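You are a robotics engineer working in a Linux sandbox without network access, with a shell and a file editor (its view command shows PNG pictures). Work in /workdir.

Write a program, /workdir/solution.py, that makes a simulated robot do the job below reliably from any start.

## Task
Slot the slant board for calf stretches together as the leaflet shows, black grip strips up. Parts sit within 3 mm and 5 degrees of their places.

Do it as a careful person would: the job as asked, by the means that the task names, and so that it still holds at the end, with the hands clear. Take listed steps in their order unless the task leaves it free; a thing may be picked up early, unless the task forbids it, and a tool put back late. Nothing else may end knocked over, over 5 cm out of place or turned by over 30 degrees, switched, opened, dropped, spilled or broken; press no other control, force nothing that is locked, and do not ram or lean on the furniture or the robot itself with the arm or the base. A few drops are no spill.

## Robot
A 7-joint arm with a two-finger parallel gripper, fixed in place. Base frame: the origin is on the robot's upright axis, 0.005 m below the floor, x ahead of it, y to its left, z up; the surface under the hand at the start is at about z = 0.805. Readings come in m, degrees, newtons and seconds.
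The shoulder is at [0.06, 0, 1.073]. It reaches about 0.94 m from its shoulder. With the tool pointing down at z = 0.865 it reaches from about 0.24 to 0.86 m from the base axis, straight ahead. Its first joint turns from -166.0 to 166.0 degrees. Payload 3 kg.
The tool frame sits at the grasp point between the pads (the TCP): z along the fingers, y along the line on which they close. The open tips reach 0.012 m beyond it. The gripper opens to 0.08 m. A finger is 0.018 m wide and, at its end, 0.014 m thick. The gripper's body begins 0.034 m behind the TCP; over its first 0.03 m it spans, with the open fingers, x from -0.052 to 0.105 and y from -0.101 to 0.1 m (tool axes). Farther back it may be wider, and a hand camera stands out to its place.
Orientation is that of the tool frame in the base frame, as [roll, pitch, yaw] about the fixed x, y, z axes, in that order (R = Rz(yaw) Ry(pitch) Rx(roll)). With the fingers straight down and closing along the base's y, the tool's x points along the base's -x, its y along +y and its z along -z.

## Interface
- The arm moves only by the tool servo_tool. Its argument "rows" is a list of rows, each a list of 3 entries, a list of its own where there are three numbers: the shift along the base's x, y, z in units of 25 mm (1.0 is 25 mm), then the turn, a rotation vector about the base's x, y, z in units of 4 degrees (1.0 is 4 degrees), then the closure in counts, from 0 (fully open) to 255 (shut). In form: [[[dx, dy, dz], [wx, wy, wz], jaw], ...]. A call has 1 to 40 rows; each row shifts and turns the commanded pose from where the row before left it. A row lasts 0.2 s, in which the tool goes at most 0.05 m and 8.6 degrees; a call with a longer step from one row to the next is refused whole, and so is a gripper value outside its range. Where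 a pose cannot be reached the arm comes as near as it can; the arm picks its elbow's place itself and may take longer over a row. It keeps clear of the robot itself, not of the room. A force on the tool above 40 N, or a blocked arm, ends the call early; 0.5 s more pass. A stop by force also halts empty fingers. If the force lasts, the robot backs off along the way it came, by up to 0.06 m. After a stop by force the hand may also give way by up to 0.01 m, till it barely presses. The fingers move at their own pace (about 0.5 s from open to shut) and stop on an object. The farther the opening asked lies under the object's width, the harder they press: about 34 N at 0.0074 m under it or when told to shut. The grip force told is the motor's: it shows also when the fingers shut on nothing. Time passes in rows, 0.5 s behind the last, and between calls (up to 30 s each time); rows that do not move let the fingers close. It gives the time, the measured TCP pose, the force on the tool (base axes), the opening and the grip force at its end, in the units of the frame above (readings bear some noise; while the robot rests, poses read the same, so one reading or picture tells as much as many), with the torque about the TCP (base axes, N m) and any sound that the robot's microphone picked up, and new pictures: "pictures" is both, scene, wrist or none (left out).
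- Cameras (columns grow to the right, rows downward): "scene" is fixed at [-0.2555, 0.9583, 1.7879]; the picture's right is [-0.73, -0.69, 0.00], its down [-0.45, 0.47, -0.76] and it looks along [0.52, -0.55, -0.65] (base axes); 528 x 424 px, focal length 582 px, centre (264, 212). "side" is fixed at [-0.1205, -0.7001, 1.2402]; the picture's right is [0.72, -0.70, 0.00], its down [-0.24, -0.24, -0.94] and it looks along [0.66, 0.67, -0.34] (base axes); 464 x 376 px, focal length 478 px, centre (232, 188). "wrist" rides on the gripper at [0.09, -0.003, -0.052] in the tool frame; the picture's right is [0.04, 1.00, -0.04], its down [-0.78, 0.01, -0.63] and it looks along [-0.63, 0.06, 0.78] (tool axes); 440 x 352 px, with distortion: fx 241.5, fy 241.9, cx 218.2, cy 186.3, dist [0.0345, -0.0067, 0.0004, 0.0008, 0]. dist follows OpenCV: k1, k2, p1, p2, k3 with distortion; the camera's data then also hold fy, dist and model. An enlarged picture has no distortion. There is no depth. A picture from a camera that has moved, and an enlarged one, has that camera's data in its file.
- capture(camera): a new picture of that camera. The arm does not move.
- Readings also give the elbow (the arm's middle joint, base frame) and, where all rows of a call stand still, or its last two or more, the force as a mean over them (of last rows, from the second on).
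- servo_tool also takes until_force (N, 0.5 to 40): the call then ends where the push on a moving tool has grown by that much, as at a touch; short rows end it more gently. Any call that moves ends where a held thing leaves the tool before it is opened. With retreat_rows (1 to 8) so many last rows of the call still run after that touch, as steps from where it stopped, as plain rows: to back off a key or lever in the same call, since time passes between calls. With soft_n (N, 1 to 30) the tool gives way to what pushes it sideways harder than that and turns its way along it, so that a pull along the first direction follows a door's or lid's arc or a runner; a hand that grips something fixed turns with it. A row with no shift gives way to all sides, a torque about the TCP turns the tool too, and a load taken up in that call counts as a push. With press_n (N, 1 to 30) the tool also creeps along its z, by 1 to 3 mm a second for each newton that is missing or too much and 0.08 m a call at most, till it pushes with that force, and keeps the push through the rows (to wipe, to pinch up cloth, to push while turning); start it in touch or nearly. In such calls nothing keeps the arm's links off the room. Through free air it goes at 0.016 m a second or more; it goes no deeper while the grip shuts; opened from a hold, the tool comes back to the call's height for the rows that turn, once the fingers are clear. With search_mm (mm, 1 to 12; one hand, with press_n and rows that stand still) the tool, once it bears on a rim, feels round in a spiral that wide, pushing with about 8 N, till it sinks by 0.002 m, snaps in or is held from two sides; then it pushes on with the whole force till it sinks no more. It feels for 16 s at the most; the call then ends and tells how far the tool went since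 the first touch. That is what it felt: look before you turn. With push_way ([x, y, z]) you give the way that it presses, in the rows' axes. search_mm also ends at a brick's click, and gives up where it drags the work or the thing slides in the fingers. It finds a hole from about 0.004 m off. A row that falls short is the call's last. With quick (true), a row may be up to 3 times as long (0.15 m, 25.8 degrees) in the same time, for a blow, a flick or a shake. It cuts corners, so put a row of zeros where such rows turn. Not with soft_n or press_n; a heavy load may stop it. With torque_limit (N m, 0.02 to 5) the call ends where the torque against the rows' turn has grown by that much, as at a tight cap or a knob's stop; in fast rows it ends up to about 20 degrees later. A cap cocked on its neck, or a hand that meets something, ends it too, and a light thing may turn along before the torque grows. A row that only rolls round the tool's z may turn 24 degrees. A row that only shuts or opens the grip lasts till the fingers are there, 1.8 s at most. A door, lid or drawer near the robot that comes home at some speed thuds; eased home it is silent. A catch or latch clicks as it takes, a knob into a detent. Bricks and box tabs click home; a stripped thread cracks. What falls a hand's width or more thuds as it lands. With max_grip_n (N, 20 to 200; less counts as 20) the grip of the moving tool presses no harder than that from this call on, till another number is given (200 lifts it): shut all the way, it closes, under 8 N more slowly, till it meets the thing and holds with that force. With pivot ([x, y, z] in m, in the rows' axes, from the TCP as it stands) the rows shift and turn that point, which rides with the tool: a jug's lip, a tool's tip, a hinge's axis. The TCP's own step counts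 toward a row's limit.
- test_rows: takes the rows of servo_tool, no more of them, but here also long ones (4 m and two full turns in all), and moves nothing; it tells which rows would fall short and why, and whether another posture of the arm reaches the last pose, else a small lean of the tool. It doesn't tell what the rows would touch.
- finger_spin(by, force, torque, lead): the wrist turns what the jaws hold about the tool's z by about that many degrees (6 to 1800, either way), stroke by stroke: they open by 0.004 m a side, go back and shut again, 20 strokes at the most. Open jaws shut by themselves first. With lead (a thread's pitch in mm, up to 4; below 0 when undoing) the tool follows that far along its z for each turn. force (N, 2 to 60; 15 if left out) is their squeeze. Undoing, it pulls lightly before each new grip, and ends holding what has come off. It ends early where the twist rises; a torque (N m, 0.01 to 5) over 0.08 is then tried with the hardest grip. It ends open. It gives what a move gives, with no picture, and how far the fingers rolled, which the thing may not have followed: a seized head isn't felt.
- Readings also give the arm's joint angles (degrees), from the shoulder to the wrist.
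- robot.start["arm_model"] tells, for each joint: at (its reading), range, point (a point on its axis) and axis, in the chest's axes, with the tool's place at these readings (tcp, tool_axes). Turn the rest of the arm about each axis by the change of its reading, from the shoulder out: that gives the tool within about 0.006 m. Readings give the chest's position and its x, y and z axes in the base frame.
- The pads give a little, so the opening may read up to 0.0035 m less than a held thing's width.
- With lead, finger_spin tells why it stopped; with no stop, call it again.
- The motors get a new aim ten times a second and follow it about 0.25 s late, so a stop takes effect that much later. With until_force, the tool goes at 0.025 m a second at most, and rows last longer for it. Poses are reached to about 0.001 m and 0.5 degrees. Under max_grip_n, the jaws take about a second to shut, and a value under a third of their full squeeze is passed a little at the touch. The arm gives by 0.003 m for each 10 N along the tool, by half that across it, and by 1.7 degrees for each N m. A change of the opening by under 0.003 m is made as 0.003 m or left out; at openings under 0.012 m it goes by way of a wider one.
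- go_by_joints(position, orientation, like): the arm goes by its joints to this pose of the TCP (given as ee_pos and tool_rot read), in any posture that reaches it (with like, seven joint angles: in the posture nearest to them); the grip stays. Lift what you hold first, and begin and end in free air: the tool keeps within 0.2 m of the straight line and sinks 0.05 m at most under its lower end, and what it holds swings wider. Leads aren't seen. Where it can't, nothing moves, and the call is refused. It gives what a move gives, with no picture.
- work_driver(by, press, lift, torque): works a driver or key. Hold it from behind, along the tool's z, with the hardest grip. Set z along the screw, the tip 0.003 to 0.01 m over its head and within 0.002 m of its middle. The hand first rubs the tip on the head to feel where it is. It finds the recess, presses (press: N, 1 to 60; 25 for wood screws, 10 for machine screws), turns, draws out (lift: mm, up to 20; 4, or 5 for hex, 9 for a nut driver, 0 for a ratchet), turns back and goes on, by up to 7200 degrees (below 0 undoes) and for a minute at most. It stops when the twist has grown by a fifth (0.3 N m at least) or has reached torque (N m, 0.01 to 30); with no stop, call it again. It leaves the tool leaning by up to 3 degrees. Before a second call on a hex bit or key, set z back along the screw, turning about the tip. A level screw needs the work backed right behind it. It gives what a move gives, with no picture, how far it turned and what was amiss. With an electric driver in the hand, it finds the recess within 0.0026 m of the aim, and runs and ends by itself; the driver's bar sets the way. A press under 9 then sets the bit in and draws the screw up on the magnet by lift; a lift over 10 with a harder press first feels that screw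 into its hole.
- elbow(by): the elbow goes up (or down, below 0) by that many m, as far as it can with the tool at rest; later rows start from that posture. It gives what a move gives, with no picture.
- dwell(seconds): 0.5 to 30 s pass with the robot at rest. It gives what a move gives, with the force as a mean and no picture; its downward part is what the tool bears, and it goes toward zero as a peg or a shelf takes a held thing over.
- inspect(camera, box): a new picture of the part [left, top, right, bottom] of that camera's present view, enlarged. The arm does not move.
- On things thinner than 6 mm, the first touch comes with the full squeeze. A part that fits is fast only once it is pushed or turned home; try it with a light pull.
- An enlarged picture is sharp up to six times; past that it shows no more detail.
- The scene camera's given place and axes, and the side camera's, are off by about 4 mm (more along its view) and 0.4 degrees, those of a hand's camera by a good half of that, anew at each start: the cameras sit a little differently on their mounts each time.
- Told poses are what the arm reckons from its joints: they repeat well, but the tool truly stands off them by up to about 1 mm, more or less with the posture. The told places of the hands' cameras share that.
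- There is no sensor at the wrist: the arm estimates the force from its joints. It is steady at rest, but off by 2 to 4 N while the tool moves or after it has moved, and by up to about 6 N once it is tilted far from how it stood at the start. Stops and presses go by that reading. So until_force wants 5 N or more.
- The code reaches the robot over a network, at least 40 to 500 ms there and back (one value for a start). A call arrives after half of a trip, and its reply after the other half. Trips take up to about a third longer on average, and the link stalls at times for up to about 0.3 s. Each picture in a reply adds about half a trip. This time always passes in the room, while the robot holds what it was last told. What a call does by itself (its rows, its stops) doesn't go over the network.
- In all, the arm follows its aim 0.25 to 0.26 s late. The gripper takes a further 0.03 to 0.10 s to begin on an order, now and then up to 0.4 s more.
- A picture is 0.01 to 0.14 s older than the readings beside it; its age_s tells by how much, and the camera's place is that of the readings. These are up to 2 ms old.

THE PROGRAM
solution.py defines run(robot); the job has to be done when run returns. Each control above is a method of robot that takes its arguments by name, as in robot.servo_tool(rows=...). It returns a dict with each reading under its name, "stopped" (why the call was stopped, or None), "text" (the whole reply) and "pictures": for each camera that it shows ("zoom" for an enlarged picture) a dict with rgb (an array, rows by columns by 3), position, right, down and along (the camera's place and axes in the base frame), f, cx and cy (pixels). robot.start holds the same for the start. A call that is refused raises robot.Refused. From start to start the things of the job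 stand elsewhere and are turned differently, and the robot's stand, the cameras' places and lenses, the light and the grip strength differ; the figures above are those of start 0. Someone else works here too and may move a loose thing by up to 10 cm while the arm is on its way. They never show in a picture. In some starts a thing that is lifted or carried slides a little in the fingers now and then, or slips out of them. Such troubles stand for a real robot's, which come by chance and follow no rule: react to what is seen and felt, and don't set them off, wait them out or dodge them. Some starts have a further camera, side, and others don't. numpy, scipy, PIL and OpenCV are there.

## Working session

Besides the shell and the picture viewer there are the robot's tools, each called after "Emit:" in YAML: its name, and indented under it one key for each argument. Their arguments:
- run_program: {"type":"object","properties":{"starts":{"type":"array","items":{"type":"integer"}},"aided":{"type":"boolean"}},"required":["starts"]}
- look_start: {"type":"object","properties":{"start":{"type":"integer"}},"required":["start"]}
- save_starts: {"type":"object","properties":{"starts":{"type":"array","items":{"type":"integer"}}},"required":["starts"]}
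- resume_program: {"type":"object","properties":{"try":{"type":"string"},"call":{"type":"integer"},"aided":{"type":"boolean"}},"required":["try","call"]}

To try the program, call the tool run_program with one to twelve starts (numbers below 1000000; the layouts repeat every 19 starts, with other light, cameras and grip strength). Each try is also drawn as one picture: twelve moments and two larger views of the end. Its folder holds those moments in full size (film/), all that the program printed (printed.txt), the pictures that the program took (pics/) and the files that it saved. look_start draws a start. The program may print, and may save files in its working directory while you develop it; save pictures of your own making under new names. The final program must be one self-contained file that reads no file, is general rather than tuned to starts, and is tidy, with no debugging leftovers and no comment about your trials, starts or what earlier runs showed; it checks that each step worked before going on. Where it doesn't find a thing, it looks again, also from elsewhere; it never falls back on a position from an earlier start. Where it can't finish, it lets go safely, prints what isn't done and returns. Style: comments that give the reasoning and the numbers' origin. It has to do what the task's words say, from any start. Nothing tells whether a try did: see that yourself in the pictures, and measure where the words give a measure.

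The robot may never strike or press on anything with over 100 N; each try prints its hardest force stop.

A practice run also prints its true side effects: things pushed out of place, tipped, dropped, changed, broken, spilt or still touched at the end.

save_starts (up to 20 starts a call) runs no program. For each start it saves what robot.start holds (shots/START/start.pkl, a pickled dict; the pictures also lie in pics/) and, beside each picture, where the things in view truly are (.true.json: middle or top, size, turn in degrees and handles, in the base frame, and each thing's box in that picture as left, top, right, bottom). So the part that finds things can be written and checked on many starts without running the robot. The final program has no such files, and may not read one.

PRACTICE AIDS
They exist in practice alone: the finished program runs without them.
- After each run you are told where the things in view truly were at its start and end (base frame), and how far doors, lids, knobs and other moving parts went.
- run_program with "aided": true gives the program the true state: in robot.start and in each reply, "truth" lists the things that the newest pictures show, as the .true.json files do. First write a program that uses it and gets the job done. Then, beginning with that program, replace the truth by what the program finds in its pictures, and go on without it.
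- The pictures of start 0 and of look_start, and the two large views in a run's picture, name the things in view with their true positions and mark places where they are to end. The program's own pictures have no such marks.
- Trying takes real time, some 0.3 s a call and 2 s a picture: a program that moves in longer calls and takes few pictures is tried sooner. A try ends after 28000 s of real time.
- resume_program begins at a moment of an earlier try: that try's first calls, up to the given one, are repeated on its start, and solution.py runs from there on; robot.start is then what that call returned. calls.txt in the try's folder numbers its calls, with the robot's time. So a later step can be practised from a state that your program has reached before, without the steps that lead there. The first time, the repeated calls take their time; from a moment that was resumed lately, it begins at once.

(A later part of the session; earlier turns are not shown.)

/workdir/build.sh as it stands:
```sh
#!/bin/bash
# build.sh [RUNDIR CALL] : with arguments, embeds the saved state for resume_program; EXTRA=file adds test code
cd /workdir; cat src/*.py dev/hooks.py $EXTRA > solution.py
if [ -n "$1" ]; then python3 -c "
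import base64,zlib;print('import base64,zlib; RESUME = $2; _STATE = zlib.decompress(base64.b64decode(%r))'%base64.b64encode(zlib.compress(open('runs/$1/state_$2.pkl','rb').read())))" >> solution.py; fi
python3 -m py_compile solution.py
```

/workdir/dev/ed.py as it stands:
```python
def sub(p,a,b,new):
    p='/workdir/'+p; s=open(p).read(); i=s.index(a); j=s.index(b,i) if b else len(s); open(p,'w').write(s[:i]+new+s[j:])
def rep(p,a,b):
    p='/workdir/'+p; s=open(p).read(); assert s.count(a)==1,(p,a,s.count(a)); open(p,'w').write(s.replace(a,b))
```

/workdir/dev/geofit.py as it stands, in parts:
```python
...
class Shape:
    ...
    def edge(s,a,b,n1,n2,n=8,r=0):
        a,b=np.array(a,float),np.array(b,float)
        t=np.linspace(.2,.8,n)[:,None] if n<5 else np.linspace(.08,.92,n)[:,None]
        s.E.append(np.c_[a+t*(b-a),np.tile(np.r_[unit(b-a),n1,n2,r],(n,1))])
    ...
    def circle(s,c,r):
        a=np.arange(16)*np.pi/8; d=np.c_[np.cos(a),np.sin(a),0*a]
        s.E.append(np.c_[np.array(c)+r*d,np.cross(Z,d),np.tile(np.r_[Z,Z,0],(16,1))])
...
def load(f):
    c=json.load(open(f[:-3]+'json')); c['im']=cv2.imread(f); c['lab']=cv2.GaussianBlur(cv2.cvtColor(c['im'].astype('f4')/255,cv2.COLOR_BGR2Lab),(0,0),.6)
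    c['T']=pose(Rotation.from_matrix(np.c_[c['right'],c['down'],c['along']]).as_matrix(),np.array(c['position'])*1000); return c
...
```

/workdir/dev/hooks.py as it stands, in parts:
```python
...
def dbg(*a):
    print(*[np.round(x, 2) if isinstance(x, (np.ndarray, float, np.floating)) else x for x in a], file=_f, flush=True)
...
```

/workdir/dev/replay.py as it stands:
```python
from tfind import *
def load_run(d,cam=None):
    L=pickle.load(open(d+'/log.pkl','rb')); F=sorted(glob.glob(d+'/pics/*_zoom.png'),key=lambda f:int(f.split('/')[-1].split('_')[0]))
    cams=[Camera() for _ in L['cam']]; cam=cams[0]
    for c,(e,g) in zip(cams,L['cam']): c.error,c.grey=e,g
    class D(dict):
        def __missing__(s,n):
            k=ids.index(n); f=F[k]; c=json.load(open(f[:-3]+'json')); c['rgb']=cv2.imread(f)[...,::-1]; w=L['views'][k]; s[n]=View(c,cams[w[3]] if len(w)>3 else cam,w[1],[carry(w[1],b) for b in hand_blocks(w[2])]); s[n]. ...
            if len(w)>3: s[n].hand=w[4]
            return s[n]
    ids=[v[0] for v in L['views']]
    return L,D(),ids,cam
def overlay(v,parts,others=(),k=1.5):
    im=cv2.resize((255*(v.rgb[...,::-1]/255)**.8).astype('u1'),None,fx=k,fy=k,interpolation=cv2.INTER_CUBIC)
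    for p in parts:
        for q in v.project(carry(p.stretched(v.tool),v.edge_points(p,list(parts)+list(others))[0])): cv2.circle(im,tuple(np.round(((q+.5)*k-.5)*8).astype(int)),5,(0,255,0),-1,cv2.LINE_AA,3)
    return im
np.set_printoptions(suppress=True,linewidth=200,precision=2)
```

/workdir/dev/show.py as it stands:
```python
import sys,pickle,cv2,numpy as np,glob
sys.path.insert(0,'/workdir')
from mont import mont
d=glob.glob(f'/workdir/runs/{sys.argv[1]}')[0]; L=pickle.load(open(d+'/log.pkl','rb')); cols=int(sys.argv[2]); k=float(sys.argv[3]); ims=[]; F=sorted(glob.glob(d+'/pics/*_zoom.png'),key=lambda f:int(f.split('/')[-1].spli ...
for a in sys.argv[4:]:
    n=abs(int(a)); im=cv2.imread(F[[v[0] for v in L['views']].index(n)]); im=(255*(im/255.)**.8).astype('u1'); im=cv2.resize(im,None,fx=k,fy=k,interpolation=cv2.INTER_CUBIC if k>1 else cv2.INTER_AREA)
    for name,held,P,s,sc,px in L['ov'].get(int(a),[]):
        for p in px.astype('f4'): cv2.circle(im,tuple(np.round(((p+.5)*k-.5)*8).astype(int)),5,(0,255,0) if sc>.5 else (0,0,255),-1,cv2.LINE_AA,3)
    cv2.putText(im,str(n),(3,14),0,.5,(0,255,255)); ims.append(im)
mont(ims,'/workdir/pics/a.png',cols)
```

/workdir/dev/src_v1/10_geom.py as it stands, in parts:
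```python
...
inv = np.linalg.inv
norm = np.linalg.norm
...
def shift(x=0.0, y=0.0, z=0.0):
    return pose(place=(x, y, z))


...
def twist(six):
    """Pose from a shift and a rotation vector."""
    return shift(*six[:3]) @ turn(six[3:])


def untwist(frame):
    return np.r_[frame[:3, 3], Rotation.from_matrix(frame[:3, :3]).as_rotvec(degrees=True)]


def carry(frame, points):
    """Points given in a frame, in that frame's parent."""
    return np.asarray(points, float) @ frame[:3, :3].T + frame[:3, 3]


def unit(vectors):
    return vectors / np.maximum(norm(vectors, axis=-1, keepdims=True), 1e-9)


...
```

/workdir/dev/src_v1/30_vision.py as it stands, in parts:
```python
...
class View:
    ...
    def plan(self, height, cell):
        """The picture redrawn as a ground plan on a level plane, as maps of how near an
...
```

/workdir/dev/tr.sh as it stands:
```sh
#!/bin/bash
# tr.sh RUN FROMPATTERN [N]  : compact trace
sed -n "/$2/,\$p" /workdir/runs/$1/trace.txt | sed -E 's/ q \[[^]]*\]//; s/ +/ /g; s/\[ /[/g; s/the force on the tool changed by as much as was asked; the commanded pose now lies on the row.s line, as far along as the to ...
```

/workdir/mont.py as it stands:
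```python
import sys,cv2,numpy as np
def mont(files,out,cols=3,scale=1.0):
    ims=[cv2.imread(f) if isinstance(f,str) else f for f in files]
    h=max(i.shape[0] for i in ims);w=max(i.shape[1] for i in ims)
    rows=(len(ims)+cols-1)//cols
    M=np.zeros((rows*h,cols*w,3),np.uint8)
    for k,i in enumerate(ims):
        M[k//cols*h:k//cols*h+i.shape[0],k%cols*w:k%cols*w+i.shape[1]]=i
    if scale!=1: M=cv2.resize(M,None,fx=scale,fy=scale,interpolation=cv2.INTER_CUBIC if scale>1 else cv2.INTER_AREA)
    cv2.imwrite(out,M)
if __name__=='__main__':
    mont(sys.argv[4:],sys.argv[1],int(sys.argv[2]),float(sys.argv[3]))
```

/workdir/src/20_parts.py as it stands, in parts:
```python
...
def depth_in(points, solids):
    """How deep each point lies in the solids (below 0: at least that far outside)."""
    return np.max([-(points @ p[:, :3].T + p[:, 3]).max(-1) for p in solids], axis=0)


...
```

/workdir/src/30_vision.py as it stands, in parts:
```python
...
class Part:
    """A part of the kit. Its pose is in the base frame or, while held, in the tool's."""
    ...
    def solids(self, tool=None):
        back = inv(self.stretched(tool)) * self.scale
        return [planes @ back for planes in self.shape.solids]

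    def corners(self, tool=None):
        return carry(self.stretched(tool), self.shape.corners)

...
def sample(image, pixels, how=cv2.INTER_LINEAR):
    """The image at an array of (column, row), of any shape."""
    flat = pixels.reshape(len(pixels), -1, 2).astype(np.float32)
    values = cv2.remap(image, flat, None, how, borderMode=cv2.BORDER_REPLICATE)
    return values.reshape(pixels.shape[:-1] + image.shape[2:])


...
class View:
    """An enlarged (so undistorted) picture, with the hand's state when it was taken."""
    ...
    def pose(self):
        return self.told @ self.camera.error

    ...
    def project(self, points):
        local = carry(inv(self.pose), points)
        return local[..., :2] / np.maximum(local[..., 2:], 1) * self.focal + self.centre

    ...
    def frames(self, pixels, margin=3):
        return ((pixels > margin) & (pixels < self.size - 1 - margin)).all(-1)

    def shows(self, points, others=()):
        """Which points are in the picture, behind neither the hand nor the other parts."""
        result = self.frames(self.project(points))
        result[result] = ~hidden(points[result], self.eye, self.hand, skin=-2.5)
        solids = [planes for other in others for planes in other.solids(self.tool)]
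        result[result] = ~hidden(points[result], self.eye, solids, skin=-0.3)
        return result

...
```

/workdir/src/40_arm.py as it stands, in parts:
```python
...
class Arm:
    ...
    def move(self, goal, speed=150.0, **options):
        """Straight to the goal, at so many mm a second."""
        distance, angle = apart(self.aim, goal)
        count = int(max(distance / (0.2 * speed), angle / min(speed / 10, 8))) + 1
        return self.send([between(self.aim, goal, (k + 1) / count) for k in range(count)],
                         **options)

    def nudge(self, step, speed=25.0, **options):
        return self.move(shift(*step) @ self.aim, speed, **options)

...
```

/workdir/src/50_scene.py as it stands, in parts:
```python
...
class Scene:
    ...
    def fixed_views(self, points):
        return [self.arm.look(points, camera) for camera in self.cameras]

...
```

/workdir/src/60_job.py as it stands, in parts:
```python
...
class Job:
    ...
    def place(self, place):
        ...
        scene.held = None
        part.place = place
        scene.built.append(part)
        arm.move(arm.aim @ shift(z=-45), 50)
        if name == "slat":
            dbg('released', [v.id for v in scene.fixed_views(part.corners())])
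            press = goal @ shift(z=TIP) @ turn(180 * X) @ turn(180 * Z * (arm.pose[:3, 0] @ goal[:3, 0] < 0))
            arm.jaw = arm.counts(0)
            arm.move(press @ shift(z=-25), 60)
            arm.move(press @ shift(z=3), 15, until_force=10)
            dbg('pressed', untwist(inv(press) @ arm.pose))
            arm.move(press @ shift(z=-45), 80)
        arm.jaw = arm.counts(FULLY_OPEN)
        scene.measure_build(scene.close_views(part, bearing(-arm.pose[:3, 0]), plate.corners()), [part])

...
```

Emit:
run_program:
  starts: [5,9,16]

```text
start 5: the program ran to its end; ended at 607 s after 404 calls; force stops 0; side effects: none; picture: runs/013_start5/film.png
truly, at the start (base frame, m): base plate middle [0.525, 0.199, 0.804], turned -85.0 degrees; low cross rib middle [0.531, -0.013, 0.834], turned 93.0 degrees; tall cross rib middle [0.534, -0.079, 0.854], turned 93.0 degrees; wedge side middle [0.685, 0.203, 0.871], turned 100.0 degrees; wedge side middle [0.755, 0.215, 0.871], turned 100.0 degrees; heel bar middle [0.546, -0.125, 0.82], turned 104.0 degrees; tread slat middle [0.473, 0.66, 0.808], turned 41.0 degrees; tread slat middle [0.47, 0.537, 0.811], turned 88.0 degrees; tread slat middle [0.49, 0.48, 0.811], turned 89.0 degrees; tread slat middle [0.474, 0.424, 0.811], turned 92.0 degrees; tread slat middle [0.556, -0.234, 0.811], turned -120.0 degrees; tread board middle [0.49, 0.51, 0.798], turned -91.0 degrees
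truly, at the end (base frame, m): base plate middle [0.471, 0.185, 0.804], turned -85.0 degrees; low cross rib middle [0.467, 0.236, 0.832], turned 95.0 degrees; tall cross rib middle [0.479, 0.099, 0.852], turned 95.0 degrees; wedge side middle [0.416, 0.181, 0.883], turned -85.0 degrees; wedge side middle [0.527, 0.191, 0.883], turned -85.0 degrees; heel bar middle [0.461, 0.309, 0.871], turned 95.0 degrees; tread slat middle [0.481, 0.076, 0.946], turned -85.0 degrees; tread slat middle [0.473, 0.172, 0.911], turned 95.0 degrees; tread slat middle [0.469, 0.22, 0.894], turned 95.0 degrees; tread slat middle [0.465, 0.267, 0.881], turned 95.0 degrees; tread slat middle [0.477, 0.124, 0.929], turned -85.0 degrees; wedge board middle [0.72, 0.209, 0.806], turned -80.0 degrees; rib board middle [0.536, -0.115, 0.805], turned -87.0 degrees; add key middle [0.72, -0.146, 0.853], slid to -0.0 (shut 0.0, open 0.002)
truly, parts that move: start key slides from 0 (shut) to 2 (open) mm: -0 at the start, -0 to -0 on the way, -0 at the end; add key slides from 0 (shut) to 2 (open) mm: -0 at the start, -0 to -0 on the way, -0 at the end; clear key slides from 0 (shut) to 2 (open) mm: -0 at the start, -0 to -0 on the way, -0 at the end; mat spray trigger turns from 0 (shut) to 20 (open) degrees: -0 at the start, -0 to -0 on the way, -0 at the end; middle bench drawer slides from 0 (shut) to 360 (open) mm: 0 at the start, 0 to 0 on the way, 0 at the end; left bench drawer slides from 0 (shut) to 360 (open) mm: 0 at the start, 0 to 0 on the way, 0 at the end
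the base plate has moved

start 9: the program ran to its end; ended at 647 s after 400 calls; force stops 0; side effects: none; picture: runs/013_start9/film.png
truly, at the start (base frame, m): base plate middle [0.527, 0.077, 0.814], turned -79.0 degrees; low cross rib middle [0.53, -0.133, 0.842], turned 86.0 degrees; tall cross rib middle [0.526, -0.196, 0.861], turned 86.0 degrees; wedge side middle [0.684, 0.096, 0.877], turned 93.0 degrees; wedge side middle [0.752, 0.099, 0.877], turned 93.0 degrees; heel bar middle [0.507, -0.248, 0.828], turned 70.0 degrees; tread slat middle [0.456, 0.598, 0.818], turned -159.0 degrees; tread slat middle [0.532, 0.459, 0.82], turned 76.0 degrees; tread slat middle [0.505, 0.389, 0.82], turned -102.0 degrees; tread slat middle [0.512, 0.335, 0.82], turned 80.0 degrees; tread slat middle [0.522, -0.376, 0.818], turned -158.0 degrees; wedge board middle [0.718, 0.097, 0.816], turned -87.0 degrees; rib board middle [0.523, -0.23, 0.815], turned -94.0 degrees
truly, at the end (base frame, m): base plate middle [0.526, 0.076, 0.814], turned -79.0 degrees; low cross rib middle [0.517, 0.124, 0.84], turned 101.0 degrees; tall cross rib middle [0.542, -0.006, 0.859], turned 101.0 degrees; wedge side middle [0.474, 0.065, 0.889], turned -79.0 degrees; wedge side middle [0.579, 0.086, 0.889], turned -79.0 degrees; heel bar middle [0.505, 0.192, 0.877], turned 101.0 degrees; tread slat middle [0.546, -0.027, 0.949], turned 101.0 degrees; tread slat middle [0.529, 0.063, 0.916], turned 101.0 degrees; tread slat middle [0.52, 0.108, 0.899], turned -79.0 degrees; tread slat middle [0.512, 0.152, 0.889], turned 101.0 degrees; tread slat middle [0.537, 0.018, 0.932], turned -79.0 degrees; wedge board middle [0.717, 0.097, 0.816], turned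 -87.0 degrees; rib board middle [0.523, -0.23, 0.815], turned -94.0 degrees; add key middle [0.708, -0.233, 0.863], slid to -0.0 (shut 0.0, open 0.002); mat spray trigger middle [0.865, -0.219, 0.984], turned to -0.0 degrees (shut 0.0, open 20.0); start key middle [0.705, -0.273, 0.863], slid to -0.0 (shut 0.0, open 0.002)
truly, parts that move: mat spray trigger turns from 0 (shut) to 20 (open) degrees: -0 at the start, -0 to -0 on the way, -0 at the end; add key slides from 0 (shut) to 2 (open) mm: -0 at the start, -0 to -0 on the way, -0 at the end; middle bench drawer slides from 0 (shut) to 360 (open) mm: 0 at the start, 0 to 0 on the way, 0 at the end; start key slides from 0 (shut) to 2 (open) mm: -0 at the start, -0 to -0 on the way, -0 at the end; clear key slides from 0 (shut) to 2 (open) mm: -0 at the start, -0 to -0 on the way, -0 at the end; left bench drawer slides from 0 (shut) to 360 (open) mm: 0 at the start, 0 to 0 on the way, 0 at the end

start 16: the program ran to its end; ended at 586 s after 370 calls; force stops 0; side effects: none; picture: runs/013_start16/film.png
truly, at the start (base frame, m): base plate middle [0.469, 0.068, 0.805], turned -90.0 degrees; low cross rib middle [0.461, -0.192, 0.833], turned 97.0 degrees; tall cross rib middle [0.468, -0.256, 0.853], turned 97.0 degrees; wedge side middle [0.639, 0.058, 0.869], turned 97.0 degrees; wedge side middle [0.708, 0.066, 0.869], turned 97.0 degrees; heel bar middle [0.481, -0.294, 0.819], turned 97.0 degrees; tread slat middle [0.346, 0.54, 0.809], turned 18.0 degrees; tread slat middle [0.413, 0.413, 0.811], turned 99.0 degrees; tread slat middle [0.433, 0.35, 0.811], turned 89.0 degrees; tread slat middle [0.422, 0.284, 0.811], turned 89.0 degrees; tread slat middle [0.475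, -0.434, 0.809], turned -25.0 degrees; rib board middle [0.473, -0.29, 0.806], turned -83.0 degrees; wedge board middle [0.674, 0.062, 0.807], turned -83.0 degrees; add key middle [0.662, -0.26, 0.853], slid to -0.0 (shut 0.0, open 0.002)
truly, at the end (base frame, m): base plate middle [0.469, 0.068, 0.805], turned -90.0 degrees; low cross rib middle [0.468, 0.117, 0.832], turned 91.0 degrees; tall cross rib middle [0.469, -0.016, 0.851], turned 90.0 degrees; wedge side middle [0.414, 0.068, 0.881], turned -90.0 degrees; wedge side middle [0.523, 0.069, 0.881], turned -89.0 degrees; heel bar middle [0.467, 0.188, 0.869], turned 90.0 degrees; tread slat middle [0.468, 0.055, 0.908], turned -89.0 degrees; tread slat middle [0.468, 0.101, 0.891], turned 91.0 degrees; tread slat middle [0.468, 0.147, 0.88], turned 90.0 degrees; tread slat middle [0.422, 0.284, 0.811], turned 89.0 degrees; tread slat middle [0.469, 0.008, 0.925], turned 90.0 degrees; wedge board middle [0.674, 0.062, 0.807], turned -83.0 degrees; slant board leaflet middle [0.857, 0.093, 0.927], turned -87.0 degrees
truly, parts that move: add key slides from 0 (shut) to 2 (open) mm: -0 at the start, -0 to -0 on the way, -0 at the end; mat spray trigger turns from 0 (shut) to 20 (open) degrees: -0 at the start, -0 to -0 on the way, -0 at the end; middle bench drawer slides from 0 (shut) to 360 (open) mm: 0 at the start, 0 to 0 on the way, 0 at the end; start key slides from 0 (shut) to 2 (open) mm: -0 at the start, -0 to -0 on the way, -0 at the end; clear key slides from 0 (shut) to 2 (open) mm: -0 at the start, -0 to -0 on the way, -0 at the end; left bench drawer slides from 0 (shut) to 360 (open) mm: 33.5 at the start, 33.5 to 33.5 on the way, 33.5 at the end
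the base plate has moved
the base plate has moved
no slat is to be had
```

```bash
cd /workdir; dev/tr.sh 013_start9 "===== slat" 52 230; cat runs/013_start9/printed.txt | head -5 | cut -c1-200; ls runs/013_start9
```

```text
===== slat 216
 #217 t397 8 [519.7 282.8 982.4] F [1.5, 0.1, 1.3] w 80.0 0.1 lag [-0.1 -0.4 -0.5] [-0. 0. 0.1]
 #219 t400 8 [538.6 391.9 982.7] F [2.1, 1.3, 1.0] w 80.0 0.1 lag [0.1 0.4 -0.2] [-0. 0. 0.1]
track slat 0.96 [-0.04 -0.21 -0.15 0.65 0.19 0.03] [218, 220]
grip [-12. -0. -4. -0. 0. -180.] 38.57 250.75 [37.45 554.08 832.74 -47.23 -0.24 0.28 0. ]
 #221 t403 10 [500.2 337.1 860.7] F [1.2, 0.7, -1.8] w 38.2 0.0 lag [0.3 0.1 -0. ] [-0. 0.1 -0. ]
track slat 0.93 [-0.05 -0.09 -0.15 -0. 0.05 0.01] [222]
 #223 t404 2 [499.8 337.2 846. ] F [1.3, 0.7, 0.3] w 38.2 0.1 lag [-0. 0.4 0.4] [-0. 0. -0.]
 #224 t406 3 {'until_force': 9} [500.3 337. 832.8] F [1.5, 0.6, 0.2] w 38.2 0.0 lag [0.5 0.2 0.2] [-0. 0. -0.]
 #225 t407 2 [500.3 337. 832.9] F [1.4, 0.3, 0.2] w 34.3 38.0 lag [0.5 0.2 0.3] [-0. 0. -0.]
 #226 t408 3 [500.1 336.5 862.6] F [2.9, 1.0, -3.4] w 34.3 37.6 lag [0.3 -0.3 -0. ] [-0. 0. -0.]
 #227 t412 16 [506.7 117.5 966.9] F [1.8, -0.5, -1.7] w 34.3 38.0 lag [-0.2 -0.6 -0.4] [0.1 0.3 -0.1]
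 #229 t414 3 [492.8 192.3 940. ] F [0.7, -0.6, -0.4] w 34.3 38.3 lag [0.1 0.4 0.1] [0.1 0.2 -0.1]
build 0.89 [-0.26 -0.26 -0. 0. 0. 0.18] [228, 230]
 wedge 0.92 [0.21 -0.52 1.11 -0.13 -0. -0.05]
 wedge 0.84 [-0.63 -0.69 2.14 -0.05 -0.48 0.03]
seat [-0.34 -0.58 0.96 -0.69 0.47 1.78] 0.68
entry 7.71 31.0 9.0
 #231 t416 4 [496.8 162.1 945.2] F [1.4, -0.4, -2.1] w 34.3 38.5 lag [-0.2 -0.1 1. ] [0. -0.2 -0. ]
 #232 t417 2 [498.5 156.2 927.6] F [1.2, -2.3, -0.4] w 34.3 38.0 lag [0.2 0. 0.3] [-0. -0.2 -0. ]
hold 0.88 [0.89, 0.82, 0.68] [0.58 -0.03 -0.32 0.01 -0.15 -0.01] [233, 234, 235]
 #236 t418 1 [498.1 154.3 922. ] F [1.0, 0.4, -1.7] w 34.3 37.8 lag [-0. 0.3 0.1] [-0. -0.3 -0.1]
 #237 t420 4 {'until_force': 7} [499.2 149.9 910.7] F [1.2, 1.1, -0.7] w 34.3 38.6 lag [0.2 -0.1 0.1] [-0. -0.3 -0.1]
settled [0.32 0.19 15.09 0.31 -0.54 16.18] aim 15.58 stop 9.0
 #238 t426 26 [499.5 148.9 906. ] F [0.9, -1.8, 0.1] w 34.3 37.9 lag [0.2 0.6 0. ] [-0. -0.3 -0.1]
stirred [0.41 0.82 10.32 0.4 0.09 11.4 ] aim 10.58 stop 9.0
 #239 t427 2 {'until_force': 7} [499.7 148.1 905. ] F [0.3, 0.8, 0.7] w 34.3 37.9 lag [0.2 0.4 0.8] [-0. -0.3 -0.1]
lowered [0.45 0.39 9.1 0.44 -0.34 10.18] aim 8.7 stop 9.0
before release [240, 241]
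 #242 t429 2 [499.8 147.9 904. ] F [0.3, 0.2, 0.6] w 45.2 0.1 lag [0.3 0.2 -0.2] [-0. -0.3 -0.1]
 #243 t430 5 [501. 139.5 948.1] F [1.1, 0.5, -1.1] w 45.2 0.1 lag [-0.1 0.3 -0.3] [-0. -0.3 -0.2]
released [244, 245]
 #246 t433 6 [508. 168.6 925.9] F [0.5, -0.1, -1.5] w 0.0 29.3 lag [0.4 0. 0.3] [0. -0.1 -0. ]
 #247 t435 10 {'until_force': 10} [508.8 165.4 913.5] F [0.2, 0.7, -1.4] w 0.0 29.7 stopped in row 7: TOUCH lag [0. 0. 0.] [-0. -0. 0.]
pressed [-0.5 1.02 -12.47 -0.31 -0.15 -0.13]
 #248 t436 3 [505.4 175. 944.5] F [0.3, 1.0, -2.4] w 0.0 29.4 lag [-0.8 -0.3 0.1] [-0.1 -0.2 -0.3]
 #249 t439 9 [535.9 110.8 1045.8] F [1.1, 0.0, -1.9] w 80.0 0.0 lag [-0.5 0.1 1. ] [-0. 0.2 0.2]
 #251 t441 6 [514.7 218.8 1045.5] F [2.1, -1.6, 0.7] w 80.0 0.0 lag [-0. 0.2 0.7] [-0.2 0.2 0.2]
build 0.71 [1.78 0.14 -0. 0. 0. -0.16] [250, 252]
 slat 0.23 [-0.68 -0.08 1.51 0. -0.23 0.38]
===== slat 252
 #253 t444 9 [511.6 337.2 983.9] F [1.2, 1.3, 0.0] w 80.0 0.0 lag [-0.3 0.1 0.5] [-0.4 0.1 0.1]
 #255 t447 8 [534.2 444.5 983.2] F [1.3, 0.0, -0.5] w 80.0 0.0 lag [-0.2 -0.3 -0.2] [-0.1 0.2 -0.3]
track slat 0.92 [0.03 0.09 -1.3 1.85 0.24 -0.01] [254, 256]
grip [0. 0. -2. -0. 0. -0.] 50.97 214.33 [41.14 591.72 830.1 -52.99 -0.15 -0.1 0. ]
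 #257 t450 10 [505.6 388.8 860.4] F [1.8, -0.1, 0.3] w 51.1 0.1 lag [0.1 -0.4 0.3] [-0.2 0. -0.1]
track slat 0.85 [0.02 -0.47 0.14 -0. -0.04 -0.01] [258]
 #259 t451 2 [505.3 389.8 845. ] F [2.4, -0.9, -0.7] w 51.1 0.0 lag [-0.4 0.1 -0.2] [-0.2 -0. -0.2]
 #260 t453 4 {'until_force': 9} [505.5 389.5 830.6] F [0.8, 0.7, -1.3] w 51.1 0.0 lag [-0.2 -0.2 0.4] [-0.2 -0. -0.2]
 #261 t454 2 [505.4 389.4 830.6] F [0.8, 0.8, -1.2] w 34.3 38.3 lag [-0.3 -0.3 0.4] [-0.2 -0. -0.2]
 #262 t455 3 [504.8 389.5 860.6] F [1.3, -0.9, -2.3] w 34.3 38.2 lag [-0.9 -0.2 0.4] [-0.2 -0. -0.1]
 #263 t459 16 [512.8 146.5 955.3] F [1.7, 1.8, -0.9] w 34.3 38.0 lag [0.1 -0.5 0.6] [-0.1 -0.2 -0.2]
calls.txt
film
film.png
log.pkl
pics
printed.txt
solution.py
state_116.pkl
state_151.pkl
state_186.pkl
state_216.pkl
state_252.pkl
state_290.pkl
state_32.pkl
state_326.pkl
state_362.pkl
state_87.pkl
trace.txt
```

```bash
cd /workdir; for s in 5 9 16; do echo "--- $s"; grep -E '^(track|hold|SLID|build|TROUBLE|found build|camera|   [a-z]|pressed)' runs/013_start$s/trace.txt | sed -E 's/ +/ /g' | awk '{ if ($1=="track") printf "t%.2f ", ($3+0>0?$3:$4); else if ($1=="hold") printf "H%s%s%s%s ", $2,$3,$4,($4 ~ /\]/?"":$5); else if ($1=="build") printf "b%s ",$2; else if ($1=="TROUBLE"||$1=="SLID"||$1=="found"||$1=="camera") printf "\n%s\n",$0; else if ($1=="pressed") printf "P\n"; else printf "%s%.2f ",substr($1,1,1),($2+0>0?$2:$3) }'; done
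```

```text
--- 5

camera scene 0.96 [ 0.63 -0.21 3.53 0.07 0.01 -0.18] 15

camera side 0.89 [-0.62 0.39 -2.09 0.1 0.05 0.05] 16
t0.88 t0.75 b0.21 
found build 0.55 [ 9.21 -54.38 0.02 0. 0. 0.34]

TROUBLE the base plate has moved
b0.97 H0.83[0.82,0.9,0.75] b0.93 t0.94 t0.85 t0.92 b0.96 H0.88[0.77,0.84,0.87] b0.98 l0.91 t0.85 t0.96 b0.66 t0.91 l0.89 H0.8[0.43,0.91,0.72] b0.92 w0.89 t0.91 t0.94 b0.8 t0.83 l0.81 H0.85[0.77,0.84,0.83] b0.9 w0.91 t0.90 t0.73 b0.96 w0.94 w0.83 H0.95[0.86,0.91,0.87] b0.94 h0.93 t0.96 t0.76 b0.68 w0.92 w0.83 H0.5[0.48,0.61,0.37] P
b0.83 s0.16 t0.97 t0.89 b0.84 w0.88 w0.79 H0.88[0.78,0.82,0.9] P
b0.84 s0.93 t0.92 t0.89 b0.8 w0.84 w0.85 H0.95[0.91,0.88,0.89] P
b0.91 s0.94 t0.96 t0.86 b0.84 w0.95 w0.22 H0.9[0.9,0.74,0.89] P
b0.67 s0.97 t0.96 t0.88 b0.81 w0.67 w0.81 H0.88[0.85,0.81,0.82] P
b0.72 s0.95 --- 9

camera scene 0.97 [ 0.2 -1.54 0.53 0.3 -0.2 -0.36] 15

camera side 0.95 [ 0.5 -1.93 5.48 0.3 -0.05 -0.06] 16
t0.81 t0.79 b0.92 H0.86[0.55,0.92,0.92] b0.83 t0.85 t0.86 t0.72 b0.9 H0.82[0.54,0.87,0.86] b0.78 l0.74 t0.76 t0.75 b0.87 t0.84 l0.76 H0.81[0.87,0.75,0.79] b0.83 w0.85 t0.75 t0.93 b0.79 t0.85 l0.60 H0.88[0.84,0.92,0.84] b0.83 w0.75 t0.96 t0.74 b0.76 w0.60 w0.75 H0.91[0.87,0.94,0.73] b0.9 h0.89 t0.96 t0.93 b0.89 w0.92 w0.84 H0.88[0.89,0.82,0.68] P
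b0.71 s0.23 t0.92 t0.85 b0.78 w0.88 w0.82 H0.93[0.86,0.94,0.84] P
b0.84 s0.94 t0.93 t0.91 b0.71 w0.90 w0.84 H0.87[0.65,0.89,0.84] P
b0.69 s0.95 t0.94 t0.87 b0.78 w0.73 w0.76 H0.89[0.8,0.86,0.83] P
b0.86 s0.96 t0.95 t0.88 b0.69 w0.66 w0.23 H0.86[0.76,0.9,0.76] P
b0.8 s0.95 --- 16

camera scene 0.95 [-1.62 0.47 -7.18 0.22 -0.41 -0.23] 15

camera side 0.34 [ 2.53 -1.49 4.68 0.22 0.31 0.21] 16
t0.85 t0.82 b0.97 H0.91[0.83,0.91] b0.87 t0.90 t0.84 t0.86 b0.95 H0.91[0.88,0.87] b0.88 l0.78 t0.92 t0.85 b0.85 t0.88 l0.86 H0.84[0.73,0.86] b0.79 w0.76 t0.88 t0.94 b0.85 t0.41 l0.77 H0.85[0.88,0.84] b0.88 w0.85 t0.97 t0.89 b0.9 w0.92 w0.90 H0.89[0.87,0.9] b0.88 h0.81 t0.95 t0.85 b0.45 w0.54 w0.82 H0.93[0.91,0.87] P
b0.92 s0.17 t0.97 t0.88 b0.67 w0.86 w0.81 H0.92[0.9,0.8] P
b0.8 s0.94 t0.93 t0.82 b0.77 w0.88 w0.54 H0.9[0.89,0.8] P
b0.9 s0.94 t0.96 t0.82 b0.41 
TROUBLE the base plate has moved
b0.36 
TROUBLE the base plate has moved
b0.45 w0.89 w0.88 H0.45[0.49,0.18] 
SLID 0.79 [ 0.11 0.07 4.6 -0. -0.66 0.01]
P
b0.69 s0.93 
TROUBLE no slat is to be had
```

```bash
cd /workdir; python3 dev/show.py 013_start9 3 0.9 -240 -241 233 -244 -245 -252
```

```text
(no output)
```

View /workdir/pics/a.png

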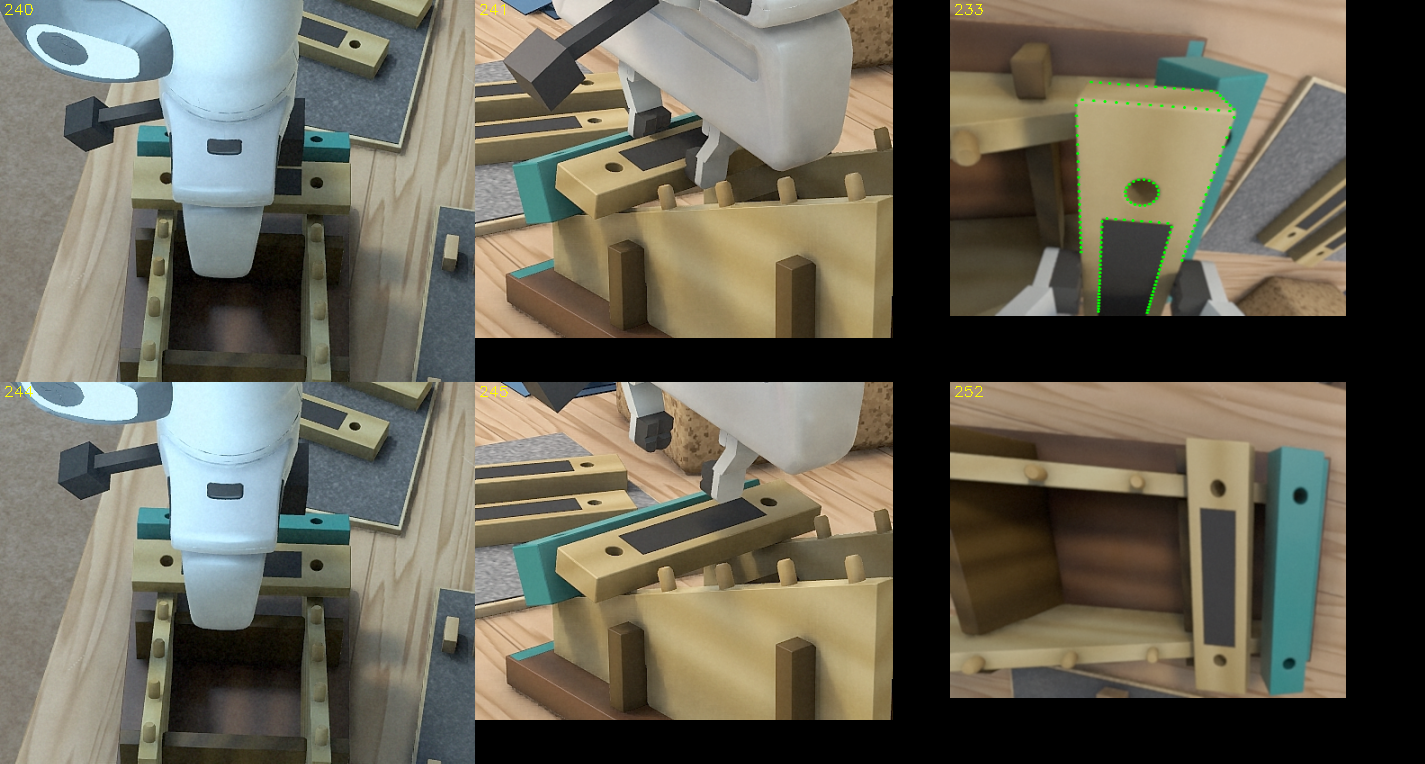

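```bash
cd /workdir/dev && python3 - <<'E'
from ed import *
rep('src/60_job.py','''            arm.move(press @ shift(z=-25), 60)
            arm.move(press @ shift(z=3), 15, until_force=10)
''','''            uphill = np.cross(plate.pose[:3, 1], up)
            arm.move(shift(*(2 * uphill)) @ press @ shift(z=-25), 60)
            if tilt > 15:
                for along, above in ((2, 16), (-6.5, 9.5), (-8.5, -2)):
                    arm.move(shift(*(along * uphill + above * up) * scale) @ press, 10, until_force=7)
                    dbg('arc', untwist(inv(press) @ arm.pose), [v.id for v in scene.fixed_views(part.corners())])
                arm.nudge(6 * up)
                arm.move(press @ shift(z=-14), 60)
            arm.move(press @ shift(z=3), 15, until_force=10)
''')
E
cat > x_one.py <<'E'
_s1 = Job.step
def _one(self):
    _s1(self); self.steps = self.steps[:len(self.scene.built)]
Job.step = _one
E
cd /workdir; EXTRA=dev/x_one.py ./build.sh 013_start9 216; sed -n '214,218p' runs/013_start9/calls.txt | cut -c1-150
```

```text
214 392.0 s inspect
215 394.0 s servo_tool
216 394.2 s inspect
217 397.1 s servo_tool
218 397.3 s inspect
```

Emit:
resume_program:
  try: "013_start9"
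  call: 216

```text
start 9: the program ran to its end; ended at 451 s after 47 calls; force stops 0; side effects: none; picture: runs/014_start9/film.png
truly, at the start (base frame, m): base plate middle [0.527, 0.077, 0.814], turned -79.0 degrees; low cross rib middle [0.53, -0.133, 0.842], turned 86.0 degrees; tall cross rib middle [0.526, -0.196, 0.861], turned 86.0 degrees; wedge side middle [0.684, 0.096, 0.877], turned 93.0 degrees; wedge side middle [0.752, 0.099, 0.877], turned 93.0 degrees; heel bar middle [0.507, -0.248, 0.828], turned 70.0 degrees; tread slat middle [0.456, 0.598, 0.818], turned -159.0 degrees; tread slat middle [0.532, 0.459, 0.82], turned 76.0 degrees; tread slat middle [0.505, 0.389, 0.82], turned -102.0 degrees; tread slat middle [0.512, 0.335, 0.82], turned 80.0 degrees; tread slat middle [0.522, -0.376, 0.818], turned -158.0 degrees; wedge board middle [0.718, 0.097, 0.816], turned -87.0 degrees; rib board middle [0.523, -0.23, 0.815], turned -94.0 degrees
truly, at the end (base frame, m): base plate middle [0.526, 0.077, 0.814], turned -79.0 degrees; low cross rib middle [0.517, 0.124, 0.84], turned 101.0 degrees; tall cross rib middle [0.542, -0.005, 0.859], turned 101.0 degrees; wedge side middle [0.473, 0.066, 0.889], turned -79.0 degrees; wedge side middle [0.578, 0.087, 0.89], turned -79.0 degrees; heel bar middle [0.503, 0.193, 0.877], turned 101.0 degrees; tread slat middle [0.456, 0.598, 0.818], turned -159.0 degrees; tread slat middle [0.532, 0.459, 0.82], turned 76.0 degrees; tread slat middle [0.505, 0.389, 0.82], turned -102.0 degrees; tread slat middle [0.511, 0.154, 0.883], turned 102.0 degrees; tread slat middle [0.522, -0.376, 0.818], turned -158.0 degrees; tread board middle [0.519, 0.427, 0.808], turned -91.0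 degrees; wedge board middle [0.717, 0.097, 0.816], turned -87.0 degrees; middle bench drawer middle [0.61, 0.09, 0.672], slid to 0.0 (shut 0.0, open 0.36); yoga block middle [0.782, 0.511, 0.842], turned -7.0 degrees; slant board leaflet middle [0.918, 0.08, 0.937], turned -84.0 degrees
truly, parts that move: mat spray trigger turns from 0 (shut) to 20 (open) degrees: -0 at the start, -0 to -0 on the way, -0 at the end; add key slides from 0 (shut) to 2 (open) mm: -0 at the start, -0 to -0 on the way, -0 at the end; middle bench drawer slides from 0 (shut) to 360 (open) mm: 0 at the start, 0 to 0 on the way, 0 at the end; start key slides from 0 (shut) to 2 (open) mm: -0 at the start, -0 to -0 on the way, -0 at the end; clear key slides from 0 (shut) to 2 (open) mm: -0 at the start, -0 to -0 on the way, -0 at the end
```

```bash
cd /workdir; dev/tr.sh 014_start9 "released" 22 200; python3 dev/show.py 014_start9 4 0.7 $(grep -E '^(released|arc)' runs/014_start9/trace.txt | sed -E 's/.*, ([0-9]+)\]$/-\1/')
```

```text
released [244, 245]
 #246 t433 6 [508.5 165.9 926. ] F [-0.3, -1.2, -1.7] w 0.0 29.0 lag [0.6 -0.6 -0.3] [-0.2 -0. 0.2]
 #247 t435 5 {'until_force': 7} [508.7 163.2 917.1] F [-0.3, -0.4, -1.1] w 0.0 29.3 lag [0.2 -0.2 -0.3] [-0.1 -0.1 0.2]
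arc [-0.1 -2.06 -15.14 0.09 -0.16 -0.17] [248, 249]
 #250 t437 6 {'until_force': 7} [507.3 169. 907.6] F [1.6, -1.1, -0.3] w 0.0 29.6 lag [-0.2 0.1 -1.1] [-0.1 -0.1 0.2]
arc [0.11 6.8 -8.25 0.09 -0.16 -0.17] [251, 252]
 #253 t440 6 {'until_force': 7} [508. 167.2 899.2] F [1.5, 1.9, -0.3] w 0.0 29.5 stopped in row 6: TOUCH lag [0. 0. 0.] [-0. -0. 0.]
arc [-0.21 7.88 0.29 0.09 -0.16 -0.17] [254, 255]
 #256 t442 2 [507.3 169.2 904.4] F [2.8, -0.6, -3.3] w 0.0 29.2 lag [-0.3 -0. -0.4] [-0. -0. 0.]
 #257 t443 1 [507.4 164.9 914.7] F [2.2, -0.3, -2.8] w 0.0 29.9 lag [-0.9 0.2 -0.6] [0. -0.1 -0.3]
 #258 t445 6 {'until_force': 10} [509.4 160.7 901.9] F [0.3, 1.2, 0.0] w 0.0 29.5 stopped in row 6: TOUCH lag [0. 0. 0.] [0. 0. -0.]
pressed [-0.28 0.71 0.03 0.09 0.01 0.3 ]
 #259 t446 3 [505.2 174.3 944.1] F [1.3, -0.2, -1.8] w 0.0 29.6 lag [-1. -0.8 -0.4] [-0.2 0.4 -0.2]
 #260 t448 9 [536. 109.9 1044.3] F [2.4, -0.1, 0.3] w 80.0 0.1 lag [-0.3 -0.7 -0.6] [0.4 0.4 0.3]
 #262 t451 6 [514.3 218.6 1044.3] F [1.2, -1.0, 0.2] w 80.0 0.0 lag [-0.3 0.2 -0.6] [0.1 0.2 0.2]
build 0.7 [1.53 -0.27 -0. -0. 0. -0.19] [261, 263]
 slat 0.91 [-0.64 1.75 1.32 0.34 -0.32 0.79]
real 397.7 cpu 1.81
```

View /workdir/pics/a.png

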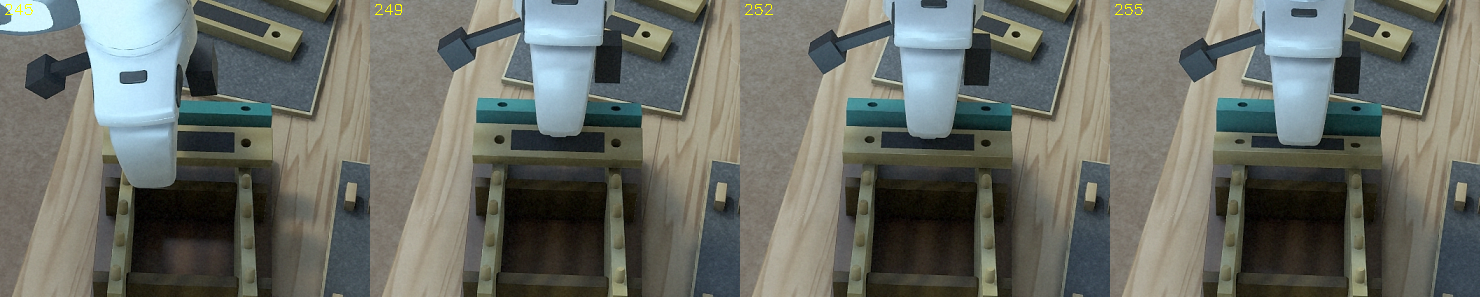

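```bash
cd /workdir
cat > dev/t11.py <<'E'
from replay import *
L,D,ids,cam=load_run('/workdir/runs/013_start9')
# pick fixed views that look most nearly along tool y / tool x
c=[]
for w in L['views']:
    if w[3]>0:
        v=D[w[0]]; s=unit(carry(inv(v.tool),v.eye)); c.append((w[0],s,v.frames(v.project(carry(v.tool,[[0,0,-90]])))[0]))
A=sorted([x for x in c if x[2]],key=lambda x:-abs(x[1][1]))[:2]+sorted([x for x in c if x[2]],key=lambda x:-abs(x[1][0]))[:1]
ims=[]
for n,s,_ in A:
    v=D[n]; im=overlay(v,[],k=1.); print(n,s)
    for z,hx,hy in ((-34,20,102),(-64,26,102),(-105,32,102)):
        P=v.project(carry(v.tool,[(-hx,-hy,z),(hx,-hy,z),(hx,hy,z),(-hx,hy,z)])); cv2.polylines(im,[P.round().astype(int)],True,(0,255,0),1)
    P=v.project(carry(v.tool,[(-52,0,z) for z in (-34,-64,-94)])); [cv2.circle(im,tuple(p.round().astype(int)),2,(0,0,255),-1) for p in P]
    ims.append(im)
mont(ims,'/workdir/pics/a.png',3)
E
python3 dev/t11.py; python3 - <<'E'
import pickle,numpy as np
np.set_printoptions(suppress=True,precision=3)
s=pickle.load(open('/workdir/shots/0/start.pkl','rb')); print(s['arm_model']); print(s['text'])
E
```

```text
204 [ 0.01 -0.89 -0.45]
282 [-0.  -0.8 -0.6]
169 [ 0.87  0.06 -0.5 ]
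{'at': [-6.04, -22.22, -19.63, 138.38, -8.18, 62.91, -20.55], 'range': [[-164.0, 164.0], [-99.0, 99.0], [-164.0, 164.0], [6.0, 174.0], [-164.0, 164.0], [-33.0, 179.0], [-209.0, 119.0]], 'point': [[0.06, 0.0, 0.0], [0.06, 0.0, 0.0], [-0.0588, 0.0126, 0.2925], [0.0098, -0.0226, 0.3219], [0.3606, -0.1667, 0.2197], [0.3606, -0.1667, 0.2197], [0.4429, -0.1975, 0.1127]], 'axis': [[0.0, 0.0, 1.0], [0.1052, 0.9945, 0.0], [-0.3761, 0.0398, 0.9257], [0.4084, 0.9039, 0.1271], [0.8336, -0.3126, -0.4555], [0.3513, 0.9363, 0.0005], [0.0, 0.0005, -1.0]], 'slides': [False, False, False, False, False, False, False], 'tcp': [0.4429, -0.1975, 0.0127], 'tool_axes': [[-1.0, 0.0002, 0.0], [0.0002, 1.0, 0.0005], [0.0, 0.0005, -1.0]]}
time_s: 0.0
ee_pos: [0.443, -0.1974, 1.0858]
tool_rot: [-180.0, 0.0, 180.0]
wrist_force: [0.0, 0.0, 0.0]
wrist_torque: [0.0, 0.0, 0.0]
gripper_width: 0.0801
finger_force: 0.1
joint angles: [-6.0, -22.2, -19.6, 138.4, -8.2, 62.9, -20.6]
elbow: [0.01, -0.0231, 1.395]
chest position: [0.0, 0.0002, 1.073]
chest axes: [[1.0, 0.0, 0.0], [0.0, 1.0, 0.0], [0.0, 0.0, 1.0]]
```

View /workdir/pics/a.png

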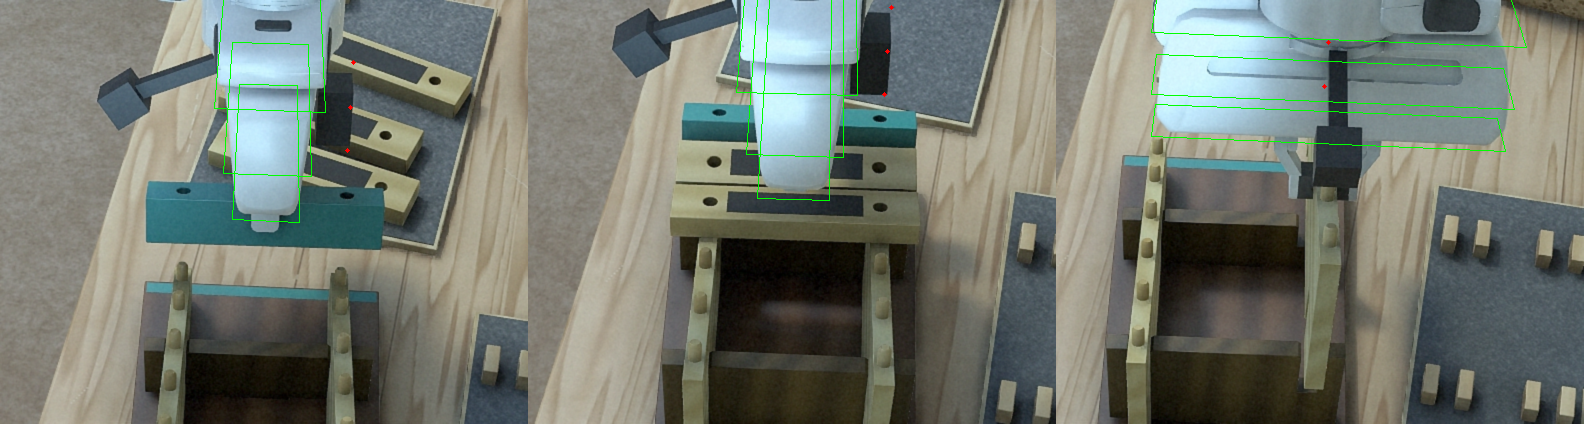

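```bash
cd /workdir; cat >> src/35_find.py <<'E'


class Desk:
    """A map of where the desk is bare: there it has the colour that prevails round the
    plate, and its grain lies on the same spot from one viewpoint as from the next."""

    CELL, HALF = 2.0, 900.0

    def __init__(self, views, plate, table):
        self.origin, self.table = plate.pose[:2, 3] - self.HALF, table
        steps = np.arange(0, 2 * self.HALF, self.CELL)
        xs, ys = np.meshgrid(self.origin[0] + steps, self.origin[1] + steps, indexing="ij")
        self.places = places = np.dstack([xs, ys, 0 * xs + table])
        plans, seen = [], []
        for view in views:
            pixels = view.project(places)
            plans.append(np.log(sample(view.rgb, pixels) + 8) @ View.OPPONENT.T)
            seen.append(view.shows(places.reshape(-1, 3)).reshape(xs.shape))
        ring = abs(depth_in(places + 5 * Z, plate.solids()) + 25) < 15
        colour = np.median(np.concatenate([plan[ring & mask] for plan, mask in zip(plans, seen)]), 0)
        odd = [norm((cv2.blur(plan, (3, 3)) - colour) / (0.6, 0.11, 0.16), axis=2) > 1 for plan in plans]
        grains = [plan[..., 0] - cv2.GaussianBlur(plan[..., 0], (0, 0), 2) for plan in plans]
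        grains = [grain / np.sqrt(cv2.blur(grain ** 2, (9, 9)) + 1e-6) for grain in grains]
        agree, pairs = 0.0, 0.1
        for a, b, mask_a, mask_b in zip(grains, grains[1:], seen, seen[1:]):
            # The arm's told poses may be a cell out against each other.
            fits = [cv2.blur(a * np.roll(b, step, (0, 1)), (19, 19))
                    for step in itertools.product((-1, 0, 1), repeat=2)]
            agree, pairs = agree + np.max(fits, 0) * (mask_a & mask_b), pairs + (mask_a & mask_b)
        self.agree = agree / pairs
        self.odd = np.sum(np.logical_and(odd, seen), 0) / (np.sum(seen, 0) + 0.01)
        bare = (self.agree > 0.3) & (self.odd < 0.4)
        self.room = self.CELL * cv2.distanceTransform(bare.astype(np.uint8), cv2.DIST_L2, 3)

    def room_at(self, points):
        """How far it is from below each point to the nearest thing or edge."""
        cells = np.clip((points[..., :2] - self.origin) / self.CELL, 0, len(self.room) - 1).astype(int)
        return self.room[cells[..., 0], cells[..., 1]]
E
cat > dev/t12.py <<'E'
from replay import *
ims=[]
for d in sys.argv[1:]:
    st=int(d.split('start')[1]); L,D,ids,cam=load_run('/workdir/runs/'+d); W=[w[0] for w in L['views'] if w[3]==0]; V=[D[i] for i in W[13:25]]
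    l=[x for x in open('/workdir/runs/'+d+'/trace.txt') if x.startswith('plate ')][1]; a=l.split('[')[1].split(']'); P=Part('plate',twist(np.array(a[0].split(),float)),float(a[1])/100)
    t0=time.time(); K=Desk(V,P,P.pose[2,3]-20*P.scale); print(time.time()-t0)
    c=lambda a:np.clip(a*255,0,255).astype('u1')[280:640]
    im=np.dstack([c(K.odd),c(K.agree),c(K.room/60+.3*(K.room>0))]); ims.append(cv2.resize(im,None,fx=.55,fy=.55,interpolation=cv2.INTER_AREA))
mont(ims,'/workdir/pics/a.png',3)
E
python3 dev/t12.py 013_start5 013_start9 013_start16
```

```text
2.964693307876587
2.310401678085327
2.5855066776275635
```

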